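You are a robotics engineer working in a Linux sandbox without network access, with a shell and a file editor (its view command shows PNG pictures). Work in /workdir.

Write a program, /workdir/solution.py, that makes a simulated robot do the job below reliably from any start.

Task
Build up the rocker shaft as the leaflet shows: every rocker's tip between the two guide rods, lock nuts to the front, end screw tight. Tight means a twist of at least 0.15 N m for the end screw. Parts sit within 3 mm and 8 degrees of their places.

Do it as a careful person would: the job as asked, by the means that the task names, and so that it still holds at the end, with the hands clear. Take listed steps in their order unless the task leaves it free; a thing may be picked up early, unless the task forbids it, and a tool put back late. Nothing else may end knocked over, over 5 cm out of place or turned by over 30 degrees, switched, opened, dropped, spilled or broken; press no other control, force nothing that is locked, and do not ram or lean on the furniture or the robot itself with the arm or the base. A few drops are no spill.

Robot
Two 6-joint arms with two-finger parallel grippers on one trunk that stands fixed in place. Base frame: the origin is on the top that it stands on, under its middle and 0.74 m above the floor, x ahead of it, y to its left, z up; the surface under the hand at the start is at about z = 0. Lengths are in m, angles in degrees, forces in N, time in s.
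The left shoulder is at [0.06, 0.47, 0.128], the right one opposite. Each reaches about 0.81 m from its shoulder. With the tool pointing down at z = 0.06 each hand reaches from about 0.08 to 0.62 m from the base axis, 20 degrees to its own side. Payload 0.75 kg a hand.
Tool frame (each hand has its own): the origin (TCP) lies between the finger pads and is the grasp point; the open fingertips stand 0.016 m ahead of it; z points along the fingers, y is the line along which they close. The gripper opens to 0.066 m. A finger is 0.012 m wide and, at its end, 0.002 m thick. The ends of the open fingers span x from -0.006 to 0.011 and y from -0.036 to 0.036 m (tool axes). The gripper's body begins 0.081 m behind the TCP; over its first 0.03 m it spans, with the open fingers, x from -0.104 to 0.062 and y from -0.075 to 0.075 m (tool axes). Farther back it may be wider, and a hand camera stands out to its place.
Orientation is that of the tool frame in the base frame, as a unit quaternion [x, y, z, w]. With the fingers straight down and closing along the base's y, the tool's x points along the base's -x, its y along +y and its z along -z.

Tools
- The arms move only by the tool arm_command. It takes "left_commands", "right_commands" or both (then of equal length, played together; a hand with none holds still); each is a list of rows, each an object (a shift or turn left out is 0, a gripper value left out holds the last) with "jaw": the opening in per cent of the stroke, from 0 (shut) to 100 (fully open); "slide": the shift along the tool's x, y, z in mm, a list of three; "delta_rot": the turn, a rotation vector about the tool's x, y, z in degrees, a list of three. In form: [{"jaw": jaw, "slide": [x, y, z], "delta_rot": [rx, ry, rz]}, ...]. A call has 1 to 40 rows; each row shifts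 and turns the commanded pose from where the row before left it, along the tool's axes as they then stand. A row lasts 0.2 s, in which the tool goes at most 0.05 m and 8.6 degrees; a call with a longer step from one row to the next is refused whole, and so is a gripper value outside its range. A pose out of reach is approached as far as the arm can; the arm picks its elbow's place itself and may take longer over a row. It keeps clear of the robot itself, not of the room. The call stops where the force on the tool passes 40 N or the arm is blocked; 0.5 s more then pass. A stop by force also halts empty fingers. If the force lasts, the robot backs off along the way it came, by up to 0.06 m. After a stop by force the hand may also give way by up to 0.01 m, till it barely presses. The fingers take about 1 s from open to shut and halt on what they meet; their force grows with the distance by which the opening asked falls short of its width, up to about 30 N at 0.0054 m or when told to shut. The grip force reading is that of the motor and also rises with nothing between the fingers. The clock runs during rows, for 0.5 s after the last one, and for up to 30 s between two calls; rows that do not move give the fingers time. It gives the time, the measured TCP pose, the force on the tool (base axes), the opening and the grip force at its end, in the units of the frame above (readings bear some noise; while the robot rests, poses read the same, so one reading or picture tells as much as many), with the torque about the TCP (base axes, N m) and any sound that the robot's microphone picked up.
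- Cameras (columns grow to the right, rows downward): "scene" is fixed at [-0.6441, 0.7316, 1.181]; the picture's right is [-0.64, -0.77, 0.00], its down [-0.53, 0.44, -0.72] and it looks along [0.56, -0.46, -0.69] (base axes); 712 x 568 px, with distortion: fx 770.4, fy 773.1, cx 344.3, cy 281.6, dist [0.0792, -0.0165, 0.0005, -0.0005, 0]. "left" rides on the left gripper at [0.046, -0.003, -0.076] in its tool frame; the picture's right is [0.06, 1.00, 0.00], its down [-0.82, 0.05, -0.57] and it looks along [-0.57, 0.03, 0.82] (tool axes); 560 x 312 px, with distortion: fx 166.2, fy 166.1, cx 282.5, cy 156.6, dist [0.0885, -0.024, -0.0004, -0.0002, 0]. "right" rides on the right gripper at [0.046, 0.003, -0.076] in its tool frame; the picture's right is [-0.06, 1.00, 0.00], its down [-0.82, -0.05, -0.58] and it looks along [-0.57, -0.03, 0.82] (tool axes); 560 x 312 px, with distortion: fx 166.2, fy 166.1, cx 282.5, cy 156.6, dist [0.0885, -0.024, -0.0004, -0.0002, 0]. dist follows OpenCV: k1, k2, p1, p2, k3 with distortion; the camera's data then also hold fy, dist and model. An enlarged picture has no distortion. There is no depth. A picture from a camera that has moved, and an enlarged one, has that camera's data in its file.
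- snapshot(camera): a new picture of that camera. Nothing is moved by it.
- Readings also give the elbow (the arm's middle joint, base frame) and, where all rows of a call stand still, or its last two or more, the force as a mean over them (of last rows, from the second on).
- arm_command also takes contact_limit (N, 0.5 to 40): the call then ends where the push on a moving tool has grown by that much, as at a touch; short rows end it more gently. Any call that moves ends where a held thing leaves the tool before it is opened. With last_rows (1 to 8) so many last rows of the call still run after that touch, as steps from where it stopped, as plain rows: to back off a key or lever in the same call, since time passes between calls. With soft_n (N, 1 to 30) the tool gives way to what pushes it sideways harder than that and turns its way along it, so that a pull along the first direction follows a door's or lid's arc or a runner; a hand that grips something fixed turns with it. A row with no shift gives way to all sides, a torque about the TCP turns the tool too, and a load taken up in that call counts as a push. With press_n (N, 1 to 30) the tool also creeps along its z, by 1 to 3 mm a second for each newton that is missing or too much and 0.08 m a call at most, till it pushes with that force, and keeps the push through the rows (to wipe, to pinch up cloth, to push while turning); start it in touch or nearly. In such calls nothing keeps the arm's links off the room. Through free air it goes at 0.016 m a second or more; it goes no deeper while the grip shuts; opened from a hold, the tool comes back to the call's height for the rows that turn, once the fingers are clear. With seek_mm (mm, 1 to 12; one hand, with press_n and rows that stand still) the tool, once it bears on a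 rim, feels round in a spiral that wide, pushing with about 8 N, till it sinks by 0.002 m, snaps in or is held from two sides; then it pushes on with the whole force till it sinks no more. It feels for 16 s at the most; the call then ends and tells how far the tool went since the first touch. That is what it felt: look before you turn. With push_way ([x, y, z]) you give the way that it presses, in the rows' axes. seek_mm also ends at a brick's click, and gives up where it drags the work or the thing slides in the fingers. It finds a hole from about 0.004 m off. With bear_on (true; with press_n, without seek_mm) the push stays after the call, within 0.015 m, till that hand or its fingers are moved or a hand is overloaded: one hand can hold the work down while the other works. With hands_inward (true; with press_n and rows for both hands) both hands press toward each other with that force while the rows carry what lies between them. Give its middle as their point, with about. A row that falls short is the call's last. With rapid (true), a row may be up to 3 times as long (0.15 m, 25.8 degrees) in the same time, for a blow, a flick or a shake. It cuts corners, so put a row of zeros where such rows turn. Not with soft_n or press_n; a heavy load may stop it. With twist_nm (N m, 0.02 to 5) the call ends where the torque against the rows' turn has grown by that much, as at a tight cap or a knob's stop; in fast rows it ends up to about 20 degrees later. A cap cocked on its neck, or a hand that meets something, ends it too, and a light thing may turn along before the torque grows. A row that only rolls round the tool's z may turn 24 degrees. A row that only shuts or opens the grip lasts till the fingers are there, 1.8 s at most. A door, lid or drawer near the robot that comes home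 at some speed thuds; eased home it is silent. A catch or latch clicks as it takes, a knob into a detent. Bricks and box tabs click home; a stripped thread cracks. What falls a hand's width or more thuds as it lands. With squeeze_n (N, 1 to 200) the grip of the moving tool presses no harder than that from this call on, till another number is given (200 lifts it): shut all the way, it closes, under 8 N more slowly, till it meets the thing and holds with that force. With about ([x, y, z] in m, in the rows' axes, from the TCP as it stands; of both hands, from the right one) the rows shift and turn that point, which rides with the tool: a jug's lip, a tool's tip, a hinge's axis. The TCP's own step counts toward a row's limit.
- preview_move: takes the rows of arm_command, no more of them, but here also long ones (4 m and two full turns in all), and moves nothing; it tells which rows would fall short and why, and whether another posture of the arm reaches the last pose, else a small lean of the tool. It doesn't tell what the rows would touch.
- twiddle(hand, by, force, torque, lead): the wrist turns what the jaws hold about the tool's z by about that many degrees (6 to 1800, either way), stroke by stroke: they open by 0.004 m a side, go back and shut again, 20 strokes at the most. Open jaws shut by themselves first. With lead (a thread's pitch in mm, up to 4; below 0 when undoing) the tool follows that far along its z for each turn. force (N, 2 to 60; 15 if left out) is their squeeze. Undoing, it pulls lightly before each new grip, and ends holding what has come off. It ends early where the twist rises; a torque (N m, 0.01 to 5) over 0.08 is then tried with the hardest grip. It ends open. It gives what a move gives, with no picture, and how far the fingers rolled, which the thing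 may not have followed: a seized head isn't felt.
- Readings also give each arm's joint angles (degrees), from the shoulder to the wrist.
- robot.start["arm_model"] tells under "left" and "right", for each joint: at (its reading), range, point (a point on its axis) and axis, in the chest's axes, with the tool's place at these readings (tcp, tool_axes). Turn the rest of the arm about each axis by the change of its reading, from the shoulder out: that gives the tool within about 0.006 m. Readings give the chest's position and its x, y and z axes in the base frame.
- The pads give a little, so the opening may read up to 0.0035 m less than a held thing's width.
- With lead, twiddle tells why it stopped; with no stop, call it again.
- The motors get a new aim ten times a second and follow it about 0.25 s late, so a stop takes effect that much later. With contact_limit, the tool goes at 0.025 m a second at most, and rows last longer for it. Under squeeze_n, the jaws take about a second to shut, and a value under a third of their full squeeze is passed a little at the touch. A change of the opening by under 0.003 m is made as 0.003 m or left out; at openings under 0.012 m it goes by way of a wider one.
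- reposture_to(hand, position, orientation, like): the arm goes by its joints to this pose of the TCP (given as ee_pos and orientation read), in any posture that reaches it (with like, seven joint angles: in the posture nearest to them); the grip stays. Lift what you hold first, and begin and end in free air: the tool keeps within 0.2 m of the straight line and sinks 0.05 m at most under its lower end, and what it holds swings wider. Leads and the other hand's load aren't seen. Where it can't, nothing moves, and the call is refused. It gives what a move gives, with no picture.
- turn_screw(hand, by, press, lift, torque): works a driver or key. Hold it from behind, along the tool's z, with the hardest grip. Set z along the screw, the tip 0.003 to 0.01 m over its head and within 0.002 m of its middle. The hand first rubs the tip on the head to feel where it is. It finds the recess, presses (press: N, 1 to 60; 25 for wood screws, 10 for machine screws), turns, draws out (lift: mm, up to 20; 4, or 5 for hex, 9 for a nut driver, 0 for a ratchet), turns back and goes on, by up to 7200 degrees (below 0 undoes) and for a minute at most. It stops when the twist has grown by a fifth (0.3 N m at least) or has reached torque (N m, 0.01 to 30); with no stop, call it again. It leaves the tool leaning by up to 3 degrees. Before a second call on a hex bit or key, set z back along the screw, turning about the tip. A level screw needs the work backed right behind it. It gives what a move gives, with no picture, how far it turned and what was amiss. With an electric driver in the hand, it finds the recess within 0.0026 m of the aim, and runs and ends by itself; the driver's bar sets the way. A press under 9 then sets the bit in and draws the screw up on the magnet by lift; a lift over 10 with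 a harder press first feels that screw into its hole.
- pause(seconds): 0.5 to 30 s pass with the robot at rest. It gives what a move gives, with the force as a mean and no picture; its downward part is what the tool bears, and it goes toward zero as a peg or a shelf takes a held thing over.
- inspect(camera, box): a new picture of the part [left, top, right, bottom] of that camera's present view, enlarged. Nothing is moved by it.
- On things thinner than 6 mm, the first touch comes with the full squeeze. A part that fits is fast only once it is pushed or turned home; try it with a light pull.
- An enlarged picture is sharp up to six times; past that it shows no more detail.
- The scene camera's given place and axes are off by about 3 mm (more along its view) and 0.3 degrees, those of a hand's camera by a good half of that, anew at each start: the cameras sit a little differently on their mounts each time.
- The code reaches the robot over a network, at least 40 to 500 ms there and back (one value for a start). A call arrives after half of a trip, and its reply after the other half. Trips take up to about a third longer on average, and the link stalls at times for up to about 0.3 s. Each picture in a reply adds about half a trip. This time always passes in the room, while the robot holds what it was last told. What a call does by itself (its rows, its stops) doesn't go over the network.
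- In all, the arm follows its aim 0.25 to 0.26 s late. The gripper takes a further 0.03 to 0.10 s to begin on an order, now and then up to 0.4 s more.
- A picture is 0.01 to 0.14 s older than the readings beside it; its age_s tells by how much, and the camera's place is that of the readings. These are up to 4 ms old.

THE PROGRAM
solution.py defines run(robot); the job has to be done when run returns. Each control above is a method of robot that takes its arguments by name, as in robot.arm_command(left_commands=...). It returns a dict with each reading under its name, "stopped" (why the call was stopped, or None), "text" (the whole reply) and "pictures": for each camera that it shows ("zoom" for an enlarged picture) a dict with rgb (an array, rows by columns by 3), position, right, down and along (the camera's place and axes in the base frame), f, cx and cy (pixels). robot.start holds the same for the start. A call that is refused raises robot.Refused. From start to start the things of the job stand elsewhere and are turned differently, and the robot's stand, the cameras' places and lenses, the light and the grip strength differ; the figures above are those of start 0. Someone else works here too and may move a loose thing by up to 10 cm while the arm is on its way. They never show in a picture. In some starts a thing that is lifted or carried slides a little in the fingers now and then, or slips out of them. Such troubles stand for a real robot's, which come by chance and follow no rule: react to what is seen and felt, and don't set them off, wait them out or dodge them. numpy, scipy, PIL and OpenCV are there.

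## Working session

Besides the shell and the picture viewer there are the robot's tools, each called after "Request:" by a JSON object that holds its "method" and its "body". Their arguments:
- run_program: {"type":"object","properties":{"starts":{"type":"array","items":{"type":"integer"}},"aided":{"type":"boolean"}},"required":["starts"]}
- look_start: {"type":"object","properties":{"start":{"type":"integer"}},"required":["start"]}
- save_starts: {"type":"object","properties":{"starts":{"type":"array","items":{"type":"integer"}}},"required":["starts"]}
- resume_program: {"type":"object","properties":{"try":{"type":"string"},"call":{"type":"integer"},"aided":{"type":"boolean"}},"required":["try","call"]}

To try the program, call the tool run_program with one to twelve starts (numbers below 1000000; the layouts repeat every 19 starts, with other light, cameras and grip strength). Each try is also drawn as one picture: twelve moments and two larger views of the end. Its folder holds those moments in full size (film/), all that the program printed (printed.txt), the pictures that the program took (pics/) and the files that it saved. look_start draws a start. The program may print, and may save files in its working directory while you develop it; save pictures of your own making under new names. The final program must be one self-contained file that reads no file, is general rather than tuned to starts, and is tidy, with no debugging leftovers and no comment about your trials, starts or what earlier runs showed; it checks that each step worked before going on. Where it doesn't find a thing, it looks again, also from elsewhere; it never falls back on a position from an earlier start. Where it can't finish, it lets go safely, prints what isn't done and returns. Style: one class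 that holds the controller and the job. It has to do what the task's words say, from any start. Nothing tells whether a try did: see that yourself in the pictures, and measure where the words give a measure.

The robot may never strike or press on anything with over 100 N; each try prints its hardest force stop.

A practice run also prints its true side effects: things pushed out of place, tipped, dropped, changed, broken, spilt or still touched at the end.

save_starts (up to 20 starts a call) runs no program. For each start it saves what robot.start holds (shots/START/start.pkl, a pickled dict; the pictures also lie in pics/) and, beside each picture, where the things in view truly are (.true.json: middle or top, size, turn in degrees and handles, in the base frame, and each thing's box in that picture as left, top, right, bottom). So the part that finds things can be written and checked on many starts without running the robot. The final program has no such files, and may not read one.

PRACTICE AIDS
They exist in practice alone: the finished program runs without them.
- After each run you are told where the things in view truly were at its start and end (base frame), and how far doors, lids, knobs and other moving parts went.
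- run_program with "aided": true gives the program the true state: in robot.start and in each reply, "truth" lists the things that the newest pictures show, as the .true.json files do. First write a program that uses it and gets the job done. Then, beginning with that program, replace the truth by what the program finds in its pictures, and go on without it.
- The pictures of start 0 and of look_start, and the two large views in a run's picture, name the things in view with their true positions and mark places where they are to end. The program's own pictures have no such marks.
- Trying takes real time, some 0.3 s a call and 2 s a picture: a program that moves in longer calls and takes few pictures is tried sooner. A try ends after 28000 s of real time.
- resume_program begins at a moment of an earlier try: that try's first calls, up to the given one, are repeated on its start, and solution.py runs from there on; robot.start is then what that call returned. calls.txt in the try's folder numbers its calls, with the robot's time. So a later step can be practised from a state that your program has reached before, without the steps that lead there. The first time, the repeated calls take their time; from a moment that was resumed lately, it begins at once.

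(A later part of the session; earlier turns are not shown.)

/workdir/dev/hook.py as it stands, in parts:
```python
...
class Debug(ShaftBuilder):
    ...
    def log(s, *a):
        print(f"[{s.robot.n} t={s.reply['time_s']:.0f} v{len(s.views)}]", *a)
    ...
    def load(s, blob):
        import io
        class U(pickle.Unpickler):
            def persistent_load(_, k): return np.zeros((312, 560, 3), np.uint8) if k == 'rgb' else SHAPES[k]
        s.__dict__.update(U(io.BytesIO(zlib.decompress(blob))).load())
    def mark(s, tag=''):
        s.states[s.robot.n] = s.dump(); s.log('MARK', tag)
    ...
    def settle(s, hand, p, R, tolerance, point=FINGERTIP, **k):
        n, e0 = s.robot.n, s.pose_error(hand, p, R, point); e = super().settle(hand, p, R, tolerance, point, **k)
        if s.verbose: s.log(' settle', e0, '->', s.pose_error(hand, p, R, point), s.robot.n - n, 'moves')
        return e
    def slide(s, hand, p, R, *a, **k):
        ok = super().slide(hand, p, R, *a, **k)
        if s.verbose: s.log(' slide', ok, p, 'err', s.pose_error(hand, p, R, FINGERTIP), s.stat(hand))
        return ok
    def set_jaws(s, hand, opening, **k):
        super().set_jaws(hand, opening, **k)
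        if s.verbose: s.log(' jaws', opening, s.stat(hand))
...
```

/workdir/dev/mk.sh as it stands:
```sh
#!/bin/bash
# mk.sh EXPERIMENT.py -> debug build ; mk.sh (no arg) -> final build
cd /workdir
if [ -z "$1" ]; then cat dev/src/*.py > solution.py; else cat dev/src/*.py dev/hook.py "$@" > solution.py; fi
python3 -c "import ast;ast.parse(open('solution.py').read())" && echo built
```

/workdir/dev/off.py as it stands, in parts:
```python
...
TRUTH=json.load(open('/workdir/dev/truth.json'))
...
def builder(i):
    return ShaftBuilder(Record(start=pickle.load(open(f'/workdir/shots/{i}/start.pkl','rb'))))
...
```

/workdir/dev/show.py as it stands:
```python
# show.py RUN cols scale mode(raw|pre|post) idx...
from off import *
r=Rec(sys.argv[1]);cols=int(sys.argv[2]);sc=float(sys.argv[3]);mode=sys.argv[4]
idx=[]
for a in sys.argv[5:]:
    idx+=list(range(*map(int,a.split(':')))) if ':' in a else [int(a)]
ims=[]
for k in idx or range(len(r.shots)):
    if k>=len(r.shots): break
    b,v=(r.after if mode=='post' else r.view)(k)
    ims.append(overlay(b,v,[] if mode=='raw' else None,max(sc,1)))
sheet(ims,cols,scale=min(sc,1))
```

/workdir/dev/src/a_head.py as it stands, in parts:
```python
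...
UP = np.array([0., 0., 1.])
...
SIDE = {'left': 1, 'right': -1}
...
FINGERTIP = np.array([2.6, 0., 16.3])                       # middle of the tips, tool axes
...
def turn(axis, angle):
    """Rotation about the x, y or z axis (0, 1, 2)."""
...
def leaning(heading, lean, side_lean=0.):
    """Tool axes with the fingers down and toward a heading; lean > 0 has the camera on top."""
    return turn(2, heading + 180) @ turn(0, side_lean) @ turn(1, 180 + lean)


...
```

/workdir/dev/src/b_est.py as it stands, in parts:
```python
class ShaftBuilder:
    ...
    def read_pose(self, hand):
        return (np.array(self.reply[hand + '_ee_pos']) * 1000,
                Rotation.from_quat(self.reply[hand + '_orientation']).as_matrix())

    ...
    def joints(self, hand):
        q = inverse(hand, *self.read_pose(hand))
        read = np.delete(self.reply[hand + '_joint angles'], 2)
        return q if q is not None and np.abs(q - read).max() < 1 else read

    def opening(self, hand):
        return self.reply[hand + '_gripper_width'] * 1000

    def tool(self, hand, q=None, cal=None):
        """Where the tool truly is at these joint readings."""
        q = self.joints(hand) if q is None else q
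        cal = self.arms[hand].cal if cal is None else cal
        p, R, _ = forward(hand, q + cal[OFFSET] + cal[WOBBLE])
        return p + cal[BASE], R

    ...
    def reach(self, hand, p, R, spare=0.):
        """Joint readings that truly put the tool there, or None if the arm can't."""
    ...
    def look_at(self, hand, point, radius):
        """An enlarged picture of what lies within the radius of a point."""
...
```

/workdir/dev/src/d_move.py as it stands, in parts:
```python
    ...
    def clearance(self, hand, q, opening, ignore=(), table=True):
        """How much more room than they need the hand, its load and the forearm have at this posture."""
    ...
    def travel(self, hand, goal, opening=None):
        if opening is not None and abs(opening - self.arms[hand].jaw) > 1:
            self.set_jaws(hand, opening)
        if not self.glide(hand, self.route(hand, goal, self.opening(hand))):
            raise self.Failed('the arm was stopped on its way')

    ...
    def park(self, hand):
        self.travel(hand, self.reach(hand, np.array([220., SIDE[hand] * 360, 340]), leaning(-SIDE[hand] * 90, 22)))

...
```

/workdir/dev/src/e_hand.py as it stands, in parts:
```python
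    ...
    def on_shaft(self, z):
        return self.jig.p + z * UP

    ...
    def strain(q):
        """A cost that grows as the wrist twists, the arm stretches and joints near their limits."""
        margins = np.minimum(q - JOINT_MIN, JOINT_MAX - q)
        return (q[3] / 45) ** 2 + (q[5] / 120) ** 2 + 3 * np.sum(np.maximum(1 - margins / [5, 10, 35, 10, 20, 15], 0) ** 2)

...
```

```bash
cd /workdir/dev; cat > e8.py <<'E'


def main(b):
    hand = 'left'
    b.verbose = False
    screw = next(x for x in b.bodies if x.kind == 'screw')
    tr = lambda: [t['yaw'] for t in b.robot.truth if t['name'] in ('end screw', 'shaft end cap')]
    def roll(angle, step=23, **k):
        n = int(abs(angle) // step) + 1
        b.reply = b.robot.arm_command(left_commands=[{'delta_rot': [0, 0, angle / n]}] * n + [{}] * 2, **k)
        p, R = b.tool(hand)
        return 'Tz %.2f w %.1f q6 %.0f head %s' % (b.reply['left_torque'] @ b.read_pose(hand)[1][:, 2], b.opening(hand), b.joints(hand)[5], (b.on_shaft(270) - p) @ R)
    def stroke(tag, angle=65, step=23, squeeze=200, **k):
        b.set_jaws(hand, 0, squeeze_n=squeeze); w = b.opening(hand)
        s = roll(angle, step, **k)
        b.set_jaws(hand, 21)
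        roll(-angle)
        b.look_at(hand, screw.p, 30); b.log(tag, 'w0 %.1f' % w, s, tr())
    roll(-45); b.arms[hand].command = None
    R = leaning(112, -12) @ turn(2, -32)
    b.settle(hand, b.on_shaft(269) - R @ [1, 0, 16.3], R, 1.0)
    for k in range(3): stroke('13N', squeeze=13)
    for k in range(4): stroke('full')
    for k in range(2): stroke('slow', step=5)
    b.settle(hand, b.on_shaft(267) - R @ [1.5, 0, 16.3], R, 0.8)
    for k in range(3): stroke('deep')
    for k in range(3): stroke('rapid', step=70, rapid=True)
    b.mark()
E
./mk.sh dev/resume.txt dev/e8.py
```

```text
built
```

Request:
{"method": "resume_program", "body": {"try": "runs/022_start7", "call": 606, "aided": true}}

```text
start 7: the program ran to its end; ended at 1181 s after 71 calls; force stops 0; side effects: rs intake2 was dropped, not set down; rs exhaust2 was dropped, not set down; rs stand2 was dropped, not set down; picture: runs/024_start7/film.png
truly, at the start (base frame, m): thrust collar middle [0.097, -0.033, 0.005], turned -120.0 degrees; exhaust rocker middle [0.124, 0.127, 0.008], turned -63.0 degrees; shaft pedestal middle [0.143, -0.201, 0.01], turned -114.0 degrees; intake rocker middle [0.2, 0.155, 0.008], turned -93.0 degrees; spacer sleeve middle [0.088, -0.121, 0.01], turned -106.0 degrees; intake rocker middle [0.267, 0.147, 0.008], turned -75.0 degrees; shaft pedestal middle [0.264, -0.183, 0.01], turned -77.0 degrees; exhaust rocker middle [0.211, 0.269, 0.008], turned -80.0 degrees; spacer sleeve middle [0.167, -0.272, 0.01], turned -98.0 degrees; exhaust rocker middle [0.334, 0.253, 0.008], turned -87.0 degrees; shaft pedestal middle [0.431, -0.16, 0.01], turned -104.0 degrees; intake rocker middle [0.342, 0.09, 0.008], turned -79.0 degrees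; thrust collar middle [0.368, -0.086, 0.005], turned -73.0 degrees; shaft end cap middle [0.415, -0.227, 0.006], turned -56.0 degrees; end screw middle [0.257, -0.327, 0.031], turned -95.0 degrees; hex key middle [0.327, -0.332, 0.048], turned -95.0 degrees
truly, at the end (base frame, m): thrust collar middle [0.25, 0.005, 0.247], turned -166.0 degrees; exhaust rocker middle [0.248, 0.0, 0.198], turned -95.0 degrees; shaft pedestal middle [0.257, 0.005, 0.144], turned -90.0 degrees; intake rocker middle [0.249, -0.001, 0.126], turned -92.0 degrees; spacer sleeve middle [0.25, 0.005, 0.18], turned 144.0 degrees; intake rocker middle [0.249, -0.001, 0.234], turned -91.0 degrees; shaft pedestal middle [0.257, 0.005, 0.216], turned -91.0 degrees; exhaust rocker middle [0.249, -0.001, 0.162], turned -90.0 degrees; spacer sleeve middle [0.25, 0.005, 0.108], turned 119.0 degrees; exhaust rocker middle [0.249, -0.001, 0.054], turned -89.0 degrees; shaft pedestal middle [0.257, 0.005, 0.072], turned -90.0 degrees; intake rocker middle [0.249, -0.001, 0.09], turned -90.0 degrees; shaft end cap middle [0.25, 0.005, 0.259], turned -141.0 degrees; end screw middle [0.25, 0.005, 0.26], turned 112.0 degrees; hex key middle [0.326, -0.332, 0.048], turned -94.0 degrees; screw block middle [0.291, -0.33, 0.018], turned -94.0 degrees
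deep w0 0.0 Tz -0.15 w 0.0 q6 -34 head [ 3.9   3.63 19.18] [-141.0, 112.0]
Traceback (most recent call last):
  File "solution.py", line 1362, in run
    main(b)
    ~~~~^^^
  File "solution.py", line 1396, in main
    for k in range(3): stroke('rapid', step=70, rapid=True)
                       ~~~~~~^^^^^^^^^^^^^^^^^^^^^^^^^^^^^^
  File "solution.py", line 1384, in stroke
    s = roll(angle, step, **k)
  File "solution.py", line 1379, in roll
    b.reply = b.robot.arm_command(left_commands=[{'delta_rot': [0, 0, angle / n]}] * n + [{}] * 2, **k)
              ~~~~~~~~~~~~~~~~~~~^^^^^^^^^^^^^^^^^^^^^^^^^^^^^^^^^^^^^^^^^^^^^^^^^^^^^^^^^^^^^^^^^^^^^^
  File "solution.py", line 1272, in call
    r = getattr(s._robot, name)(**kw); s.n += 1
Refused: row 1 steps farther than a row can; nothing moved
```

```bash
cd /workdir; grep -v '^$' runs/024_start7/printed.txt | grep -v MARK | cut -c1-170 | head -90
```

```text
   [613 arm_command] stopped in row 5 (left hand): the held thing left the tool; the commanded pose is now the measured one stopped in row 5 (left hand): the held thing l
[616 t=1090 v1] 13N w0 10.7 Tz 0.03 w 0.0 q6 -34 head [ 0.89 -0.85 19.76] [-141.0, 134.0]
[621 t=1097 v2] 13N w0 0.0 Tz -0.11 w 0.0 q6 -33 head [-0.5  -3.22 19.46] [-141.0, 134.0]
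[626 t=1105 v3] 13N w0 0.0 Tz -0.15 w 0.0 q6 -33 head [ 0.37 -2.43 21.45] [-141.0, 134.0]
[631 t=1112 v4] full w0 0.0 Tz -0.17 w 0.0 q6 -33 head [ 0.75  0.3  21.38] [-141.0, 134.0]
[636 t=1119 v5] full w0 0.0 Tz -0.11 w 0.0 q6 -33 head [ 0.63  0.78 20.35] [-141.0, 134.0]
[641 t=1126 v6] full w0 0.0 Tz -0.11 w 0.0 q6 -33 head [ 1.74 -0.26 19.73] [-141.0, 134.0]
[646 t=1133 v7] full w0 0.0 Tz -0.12 w 0.0 q6 -33 head [ 1.94 -0.35 20.72] [-141.0, 134.0]
[651 t=1142 v8] slow w0 0.0 Tz -0.12 w 0.0 q6 -33 head [ 0.41 -0.23 21.29] [-141.0, 134.0]
[656 t=1152 v9] slow w0 0.0 Tz -0.18 w 0.0 q6 -33 head [ 1.57  0.09 20.23] [-141.0, 134.0]
[665 t=1164 v10] deep w0 12.2 Tz -0.30 w 10.9 q6 -34 head [ 0.23  0.32 14.56] [-141.0, 112.0]
   [667 arm_command] stopped in row 5 (left hand): the held thing left the tool; the commanded pose is now the measured one stopped in row 5 (left hand): the held thing l
[670 t=1172 v11] deep w0 10.5 Tz 0.02 w 0.0 q6 -34 head [ 3.31  1.33 19.32] [-141.0, 112.0]
[675 t=1179 v12] deep w0 0.0 Tz -0.15 w 0.0 q6 -34 head [ 3.9   3.63 19.18] [-141.0, 112.0]
Traceback (most recent call last):
  File "solution.py", line 1362, in run
    main(b)
    ~~~~^^^
  File "solution.py", line 1396, in main
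    for k in range(3): stroke('rapid', step=70, rapid=True)
                       ~~~~~~^^^^^^^^^^^^^^^^^^^^^^^^^^^^^^
  File "solution.py", line 1384, in stroke
    s = roll(angle, step, **k)
  File "solution.py", line 1379, in roll
    b.reply = b.robot.arm_command(left_commands=[{'delta_rot': [0, 0, angle / n]}] * n + [{}] * 2, **k)
              ~~~~~~~~~~~~~~~~~~~^^^^^^^^^^^^^^^^^^^^^^^^^^^^^^^^^^^^^^^^^^^^^^^^^^^^^^^^^^^^^^^^^^^^^^
  File "solution.py", line 1272, in call
    r = getattr(s._robot, name)(**kw); s.n += 1
Refused: row 1 steps farther than a row can; nothing moved
```

```bash
cd /workdir; python3 - <<'E'
import json
T=json.load(open('dev/truth.json'))
print([t for t in T['7'] if t['name'] in('hex key','end screw')])
E
ls runs/007_start7/*.png runs/008_start7/*.png runs/00[2-6]_start7/*.png | tr '\n' ' ' | sed 's#runs/##g; s#_start7##g' | cut -c1-2500; ls v
```

```text
[{'name': 'end screw', 'centre': [0.257, -0.327, 0.031], 'size': [0.013, 0.013, 0.026], 'yaw': -95.0, 'tilt': 0, 'foot_top_z': [0.018, 0.044], 'box': [368, 13, 379, 24]}, {'name': 'hex key', 'centre': [0.327, -0.332, 0.048], 'size': [0.064, 0.016, 0.084], 'yaw': -95.0, 'tilt': 0, 'foot_top_z': [0.006, 0.09], 'box': [347, 65, 390, 80]}]
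002/film.png 003/a_jig.png 003/a_leaf.png 003/a_leaf0.png 003/a_leaf1.png 003/a_leaf2.png 003/a_leaf3.png 003/a_leaf4.png 003/a_leaf5.png 003/a_leaf6.png 003/a_scene.png 003/film.png 004/film.png 005/film.png 006/film.png 007/film.png 007/g0.png 007/j0.png 007/j0b.png 007/j0z.png 007/j1.png 007/j1z.png 007/j2.png 007/j2z.png 007/j3.png 007/j3z.png 007/p0.png 007/p0z.png 007/p1.png 007/p1z.png 007/p2.png 007/p2z.png 007/p3.png 007/p3z.png 007/s1.png 008/cl00.png 008/cl01.png 008/cl02.png 008/cl03.png 008/cl04.png 008/cl05.png 008/cl06.png 008/cl07.png 008/cl08.png 008/cl09.png 008/cl10.png 008/cl11.png 008/cl12.png 008/cl13.png 008/cl14.png 008/cl15.png 008/cl16.png 008/cl17.png 008/cl18.png 008/cl19.png 008/cl20.png 008/cl21.png 008/cr00.png 008/cr01.png 008/cr02.png 008/cr03.png 008/cr04.png 008/cr05.png 008/cr06.png 008/cr07.png 008/cr08.png 008/cr09.png 008/cr10.png 008/cr11.png 008/cr12.png 008/cr13.png 008/cr14.png 008/cr15.png 008/cr16.png 008/cr17.png 008/cr18.png 008/cr19.png 008/cr20.png 008/cr21.png 008/film.png 008/g1.png 008/j3.png 008/j3z.png 008/j4z.png 008/r0y.png 008/r0z.png 008/r1y.png 008/r1z.png 008/s.png 008/sz.png 008/zl15.png 008/zl17.png 008/zl19.png 008/zl21.png 008/zr15.png 008/zr17.png 008/zr19.png 008/zr21.png 
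a.png
b.png
m0.png
m1.png
m2.png
```

```bash
cd /workdir; python3 - <<'E'
import cv2,numpy as np
ims=[cv2.resize(cv2.imread(f'runs/003_start7/a_leaf{k}.png'),(600,480)) for k in ('',4,5)]
cv2.imwrite('v/a.png',np.hstack(ims))
E
```

```text
(no output)
```

View /workdir/v/a.png

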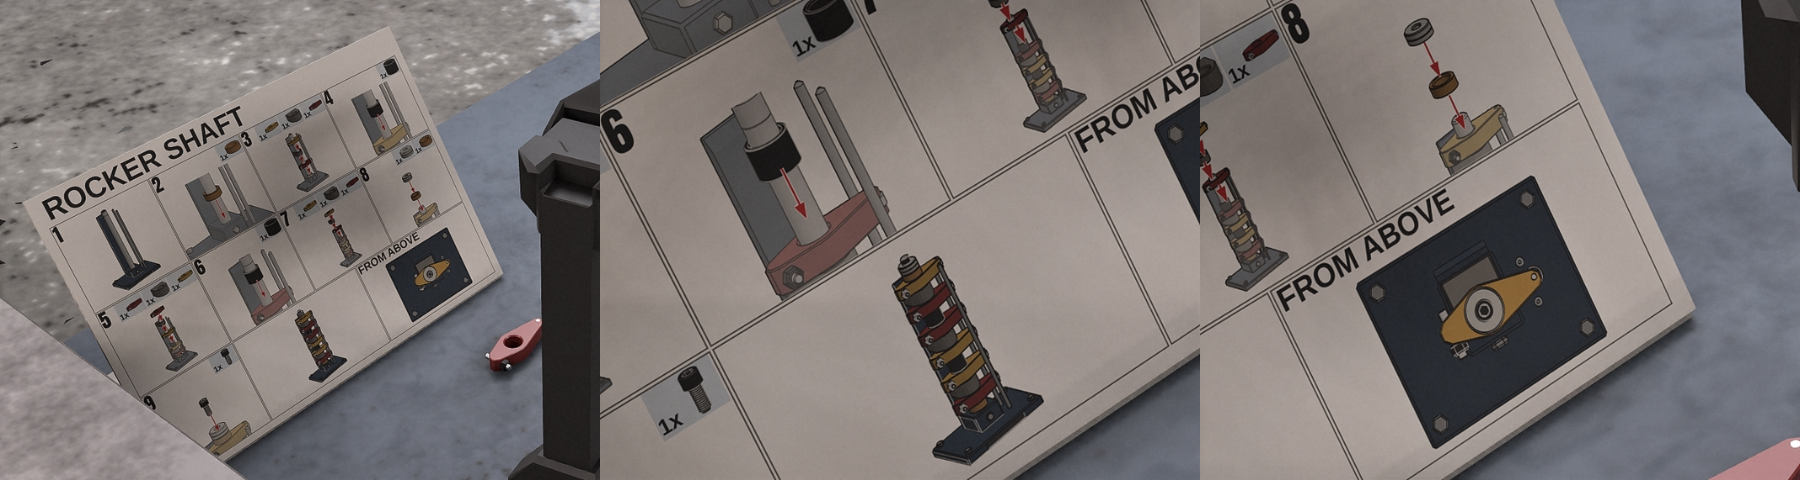

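```bash
cd /workdir/dev
cat > e9.py <<'E'


def main(b):
    b.verbose = False
    screw = next(x for x in b.bodies if x.kind == 'screw')
    b.reply = b.robot.arm_command(left_commands=[{'delta_rot': [0, 0, 20]}] * 4); b.arms['left'].command = None
    b.set_jaws('left', 40)
    screw.p = b.on_shaft(264.8)
    R = leaning(112, -12); b.slide('left', b.on_shaft(283) - R @ FINGERTIP, R)
    b.look_at('left', b.on_shaft(272), 10)
    R = leaning(-90, 32); b.travel('left', b.reach('left', b.on_shaft(285) - R @ FINGERTIP, R))
    b.look_at('left', b.on_shaft(272), 10)
    b.park('left')
    hand = 'right'
    block = next(x for x in b.bodies if x.kind == 'block')
    key = block.p + block.R @ [0, 35, 82] + [-2, 0, 0]
    b.mark('parked')
    for heading, lean, back in ((-95, 30, 25), (-95, -38, 25), (180, -38, 30), (180, -55, 40)):
        R = leaning(heading, lean)
        q = b.reach(hand, key - R @ (FINGERTIP + [0, 0, back]), R)
        b.log(heading, lean, q)
        if q is None or b.clearance(hand, q, 66) < 0: continue
        b.travel(hand, q, 66)
        b.look_at(hand, key - 20 * UP, 55)
        b.look_at(hand, key - 44 * UP, 10)
    b.mark()
E
./mk.sh dev/resume.txt dev/e9.py
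```

```text
built
```

Request:
{"method": "resume_program", "body": {"try": "runs/022_start7", "call": 606, "aided": true}}

```text
start 7: the program ran to its end; ended at 1120 s after 21 calls; force stops 0; side effects: rs intake2 was dropped, not set down; rs exhaust2 was dropped, not set down; rs stand2 was dropped, not set down; picture: runs/025_start7/film.png
truly, at the start (base frame, m): thrust collar middle [0.097, -0.033, 0.005], turned -120.0 degrees; exhaust rocker middle [0.124, 0.127, 0.008], turned -63.0 degrees; shaft pedestal middle [0.143, -0.201, 0.01], turned -114.0 degrees; intake rocker middle [0.2, 0.155, 0.008], turned -93.0 degrees; spacer sleeve middle [0.088, -0.121, 0.01], turned -106.0 degrees; intake rocker middle [0.267, 0.147, 0.008], turned -75.0 degrees; shaft pedestal middle [0.264, -0.183, 0.01], turned -77.0 degrees; exhaust rocker middle [0.211, 0.269, 0.008], turned -80.0 degrees; spacer sleeve middle [0.167, -0.272, 0.01], turned -98.0 degrees; exhaust rocker middle [0.334, 0.253, 0.008], turned -87.0 degrees; shaft pedestal middle [0.431, -0.16, 0.01], turned -104.0 degrees; intake rocker middle [0.342, 0.09, 0.008], turned -79.0 degrees; thrust collar middle [0.368, -0.086, 0.005], turned -73.0 degrees; shaft end cap middle [0.415, -0.227, 0.006], turned -56.0 degrees; end screw middle [0.257, -0.327, 0.031], turned -95.0 degrees; hex key middle [0.327, -0.332, 0.048], turned -95.0 degrees
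truly, at the end (base frame, m): thrust collar middle [0.25, 0.005, 0.247], turned -166.0 degrees; exhaust rocker middle [0.248, 0.0, 0.198], turned -95.0 degrees; shaft pedestal middle [0.257, 0.005, 0.144], turned -90.0 degrees; intake rocker middle [0.249, -0.001, 0.126], turned -92.0 degrees; spacer sleeve middle [0.25, 0.005, 0.18], turned 144.0 degrees; intake rocker middle [0.249, -0.001, 0.234], turned -91.0 degrees; shaft pedestal middle [0.257, 0.005, 0.216], turned -91.0 degrees; exhaust rocker middle [0.249, -0.001, 0.162], turned -90.0 degrees; spacer sleeve middle [0.25, 0.005, 0.108], turned 119.0 degrees; exhaust rocker middle [0.249, -0.001, 0.054], turned -89.0 degrees; shaft pedestal middle [0.257, 0.005, 0.072], turned -90.0 degrees; intake rocker middle [0.249, -0.001, 0.09], turned -90.0 degrees; shaft end cap middle [0.25, 0.005, 0.259], turned -141.0 degrees; end screw middle [0.25, 0.005, 0.26], turned -178.0 degrees; hex key middle [0.326, -0.332, 0.048], turned -94.0 degrees; screw block middle [0.291, -0.33, 0.018], turned -94.0 degrees
[614 t=1092 v2] MARK parked
[614 t=1092 v2] -95 30 [ 41.8   10.92 102.56 -19.17  92.93 -39.81]
[618 t=1101 v4] -95 -38 [  -1.37  -10.    131.86   44.13   65.8  -109.29]
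[621 t=1108 v6] 180 -38 [ 47.7  -24.64 143.87 -42.82  45.66  75.04]
[624 t=1115 v8] 180 -55 [ 63.77 -24.76 154.74 -73.08  53.79 114.06]
[627 t=1119 v10] MARK
```

```bash
cd /workdir; grep -v '^$' runs/025_start7/printed.txt | cut -c1-170 | head -30;  python3 dev/show.py 025 3 1 raw
```

```text
[614 t=1092 v2] MARK parked
[614 t=1092 v2] -95 30 [ 41.8   10.92 102.56 -19.17  92.93 -39.81]
[618 t=1101 v4] -95 -38 [  -1.37  -10.    131.86   44.13   65.8  -109.29]
[621 t=1108 v6] 180 -38 [ 47.7  -24.64 143.87 -42.82  45.66  75.04]
[624 t=1115 v8] 180 -55 [ 63.77 -24.76 154.74 -73.08  53.79 114.06]
[627 t=1119 v10] MARK 
```

View /workdir/v/a.png

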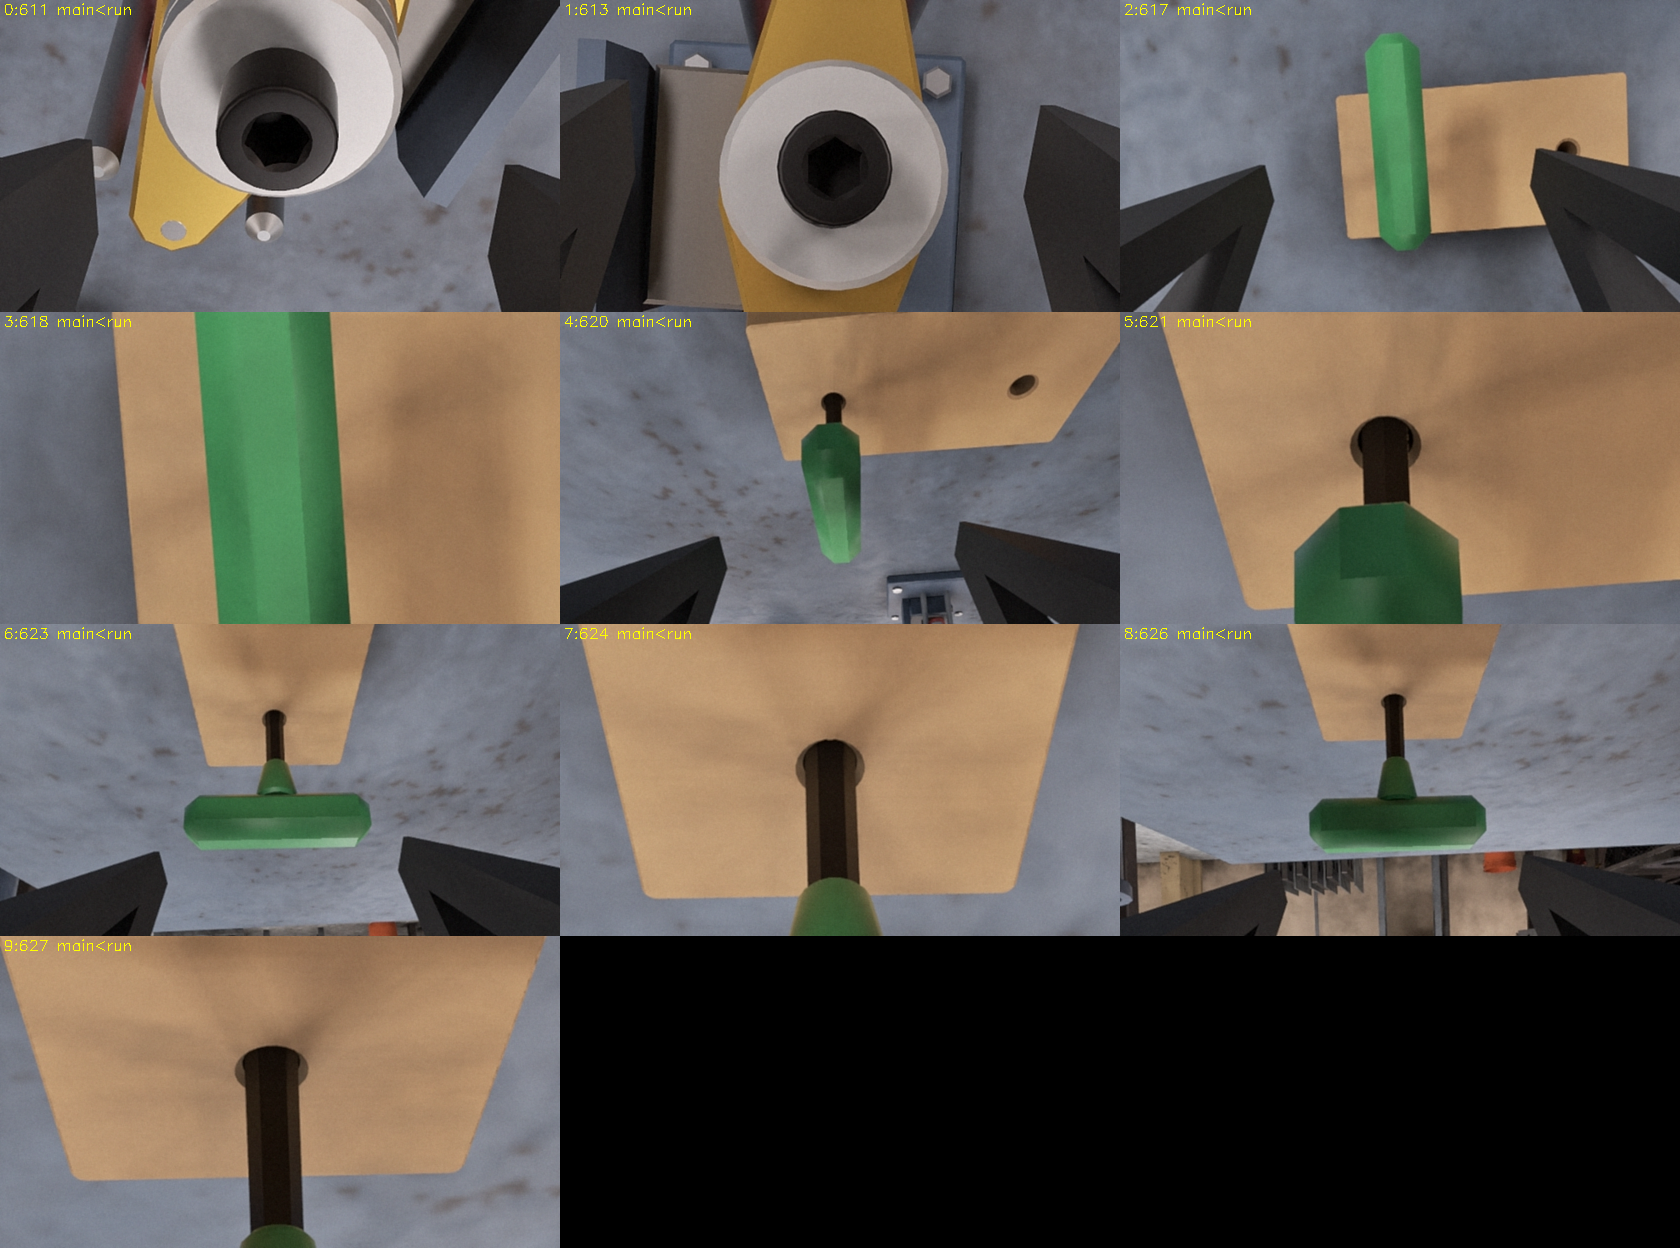

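```bash
cd /workdir/dev; cat > t12.py <<'E'
from off import *
J=json.load(open('jigs.json'));b=builder(0)
for i in range(19):
    k=[t for t in TRUTH[str(i)] if t['name']=='hex key']
    if not k: print(i,'no key');continue
    k=k[0];kp=np.array(k['centre'])*1000;kp[2]=79;hand='left' if i==13 else 'right';x,y,_=J[str(i)]
    s=f"{i:2d} key {kp[:2]} {k['yaw']:5.0f} jig {x,y}"
    for lean in (-40,-45,-50,-55,-60):
        picks=''
        for a in (0,180):
            R=leaning(k['yaw']+a,lean);qs=[b.reach(hand,kp+r*UP-R@FINGERTIP,R,1.5) for r in (0,45)]
            picks+='-' if any(q is None for q in qs) else '%d'%min(9,b.strain(qs[0]))
        hs=[h for h in range(-90,90,2) if (q:=b.reach(hand,np.array([x,y,352.])-(R:=leaning(SIDE[hand]*(90-h),lean))@FINGERTIP,R,1)) is not None and q[2]>33]
        s+=f" | {picks} {hs[0] if hs else 0:3d}..{hs[-1] if hs else 0:3d}"
    print(s)
E
python3 t12.py
```

```text
 0 key [ 329. -328.]   -78 jig (148, 4) | 11   4.. 56 | 21   2.. 60 | 22   0.. 64 | 22   0.. 68 | 22  -2.. 70
 1 key [ 337. -307.]  -112 jig (204, 58) | 21 -14.. 22 | 21 -14.. 32 | 32 -14.. 38 | 42 -14.. 42 | 5- -14.. 46
 2 key [ 265. -379.]  -124 jig (252, 6) | 22 -40.. 32 | 32 -38.. 38 | 42 -36.. 42 | 53 -34.. 46 | 53 -32.. 50
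 3 key [ 314. -271.]   -79 jig (200, 54) | 21 -12.. 26 | 21 -12.. 34 | 21 -12.. 40 | 32 -12.. 44 | 32 -12.. 48
 4 key [ 284. -360.]   -90 jig (200, 6) | 21 -18.. 44 | 21 -18.. 50 | 21 -18.. 54 | 22 -18.. 58 | 32 -16.. 60
 5 key [ 145. -345.]  -109 jig (202, 8) | 3- -18.. 44 | 4- -18.. 48 | -- -18.. 52 | -- -18.. 56 | -- -18.. 60
 6 key [ 173. -277.]   -60 jig (206, 60) | 2- -14.. 20 | 2- -14.. 30 | 2- -14.. 36 | 3- -14.. 42 | 3- -14.. 46
 7 key [ 327. -332.]   -95 jig (246, 4) | 21 -38.. 34 | 21 -34.. 40 | 21 -34.. 44 | 32 -32.. 48 | 32 -30.. 52
8 no key
 9 key [ 331. -330.]   -61 jig (254, 0) | 11 -42.. 34 | 22 -38.. 40 | 22 -36.. 44 | 22 -34.. 48 | 22 -34.. 52
10 key [ 147. -323.]  -115 jig (208, 64) | 2- -14.. 18 | -- -14.. 28 | -- -14.. 36 | -- -14.. 40 | -- -14.. 44
11 no key
12 key [ 214. -316.]   -64 jig (198, 56) | 21 -12.. 24 | 22 -12.. 34 | 2- -12.. 40 | 2- -12.. 44 | 2- -12.. 48
13 key [172. 329.]    83 jig (152, -2) | 22   2.. 56 | 32   0.. 60 | 33  -2.. 64 | 44  -2.. 68 | 4-  -2.. 70
14 no key
15 key [ 229. -303.]   -85 jig (202, 56) | 21 -12.. 24 | 21 -14.. 32 | 31 -14.. 38 | 32 -14.. 44 | 42 -14.. 48
16 key [ 355. -361.]   -68 jig (252, 6) | 11 -40.. 32 | 22 -38.. 38 | 22 -36.. 42 | 22 -34.. 46 | 22 -32.. 50
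17 key [ 261. -300.]   -76 jig (200, 54) | 21 -12.. 26 | 21 -12.. 34 | 21 -12.. 40 | 22 -12.. 44 | 32 -12.. 48
18 key [ 221. -354.]  -115 jig (152, 8) | 33   2.. 54 | 33   0.. 58 | 43   0.. 62 | 53  -2.. 66 | 53  -2.. 68
```

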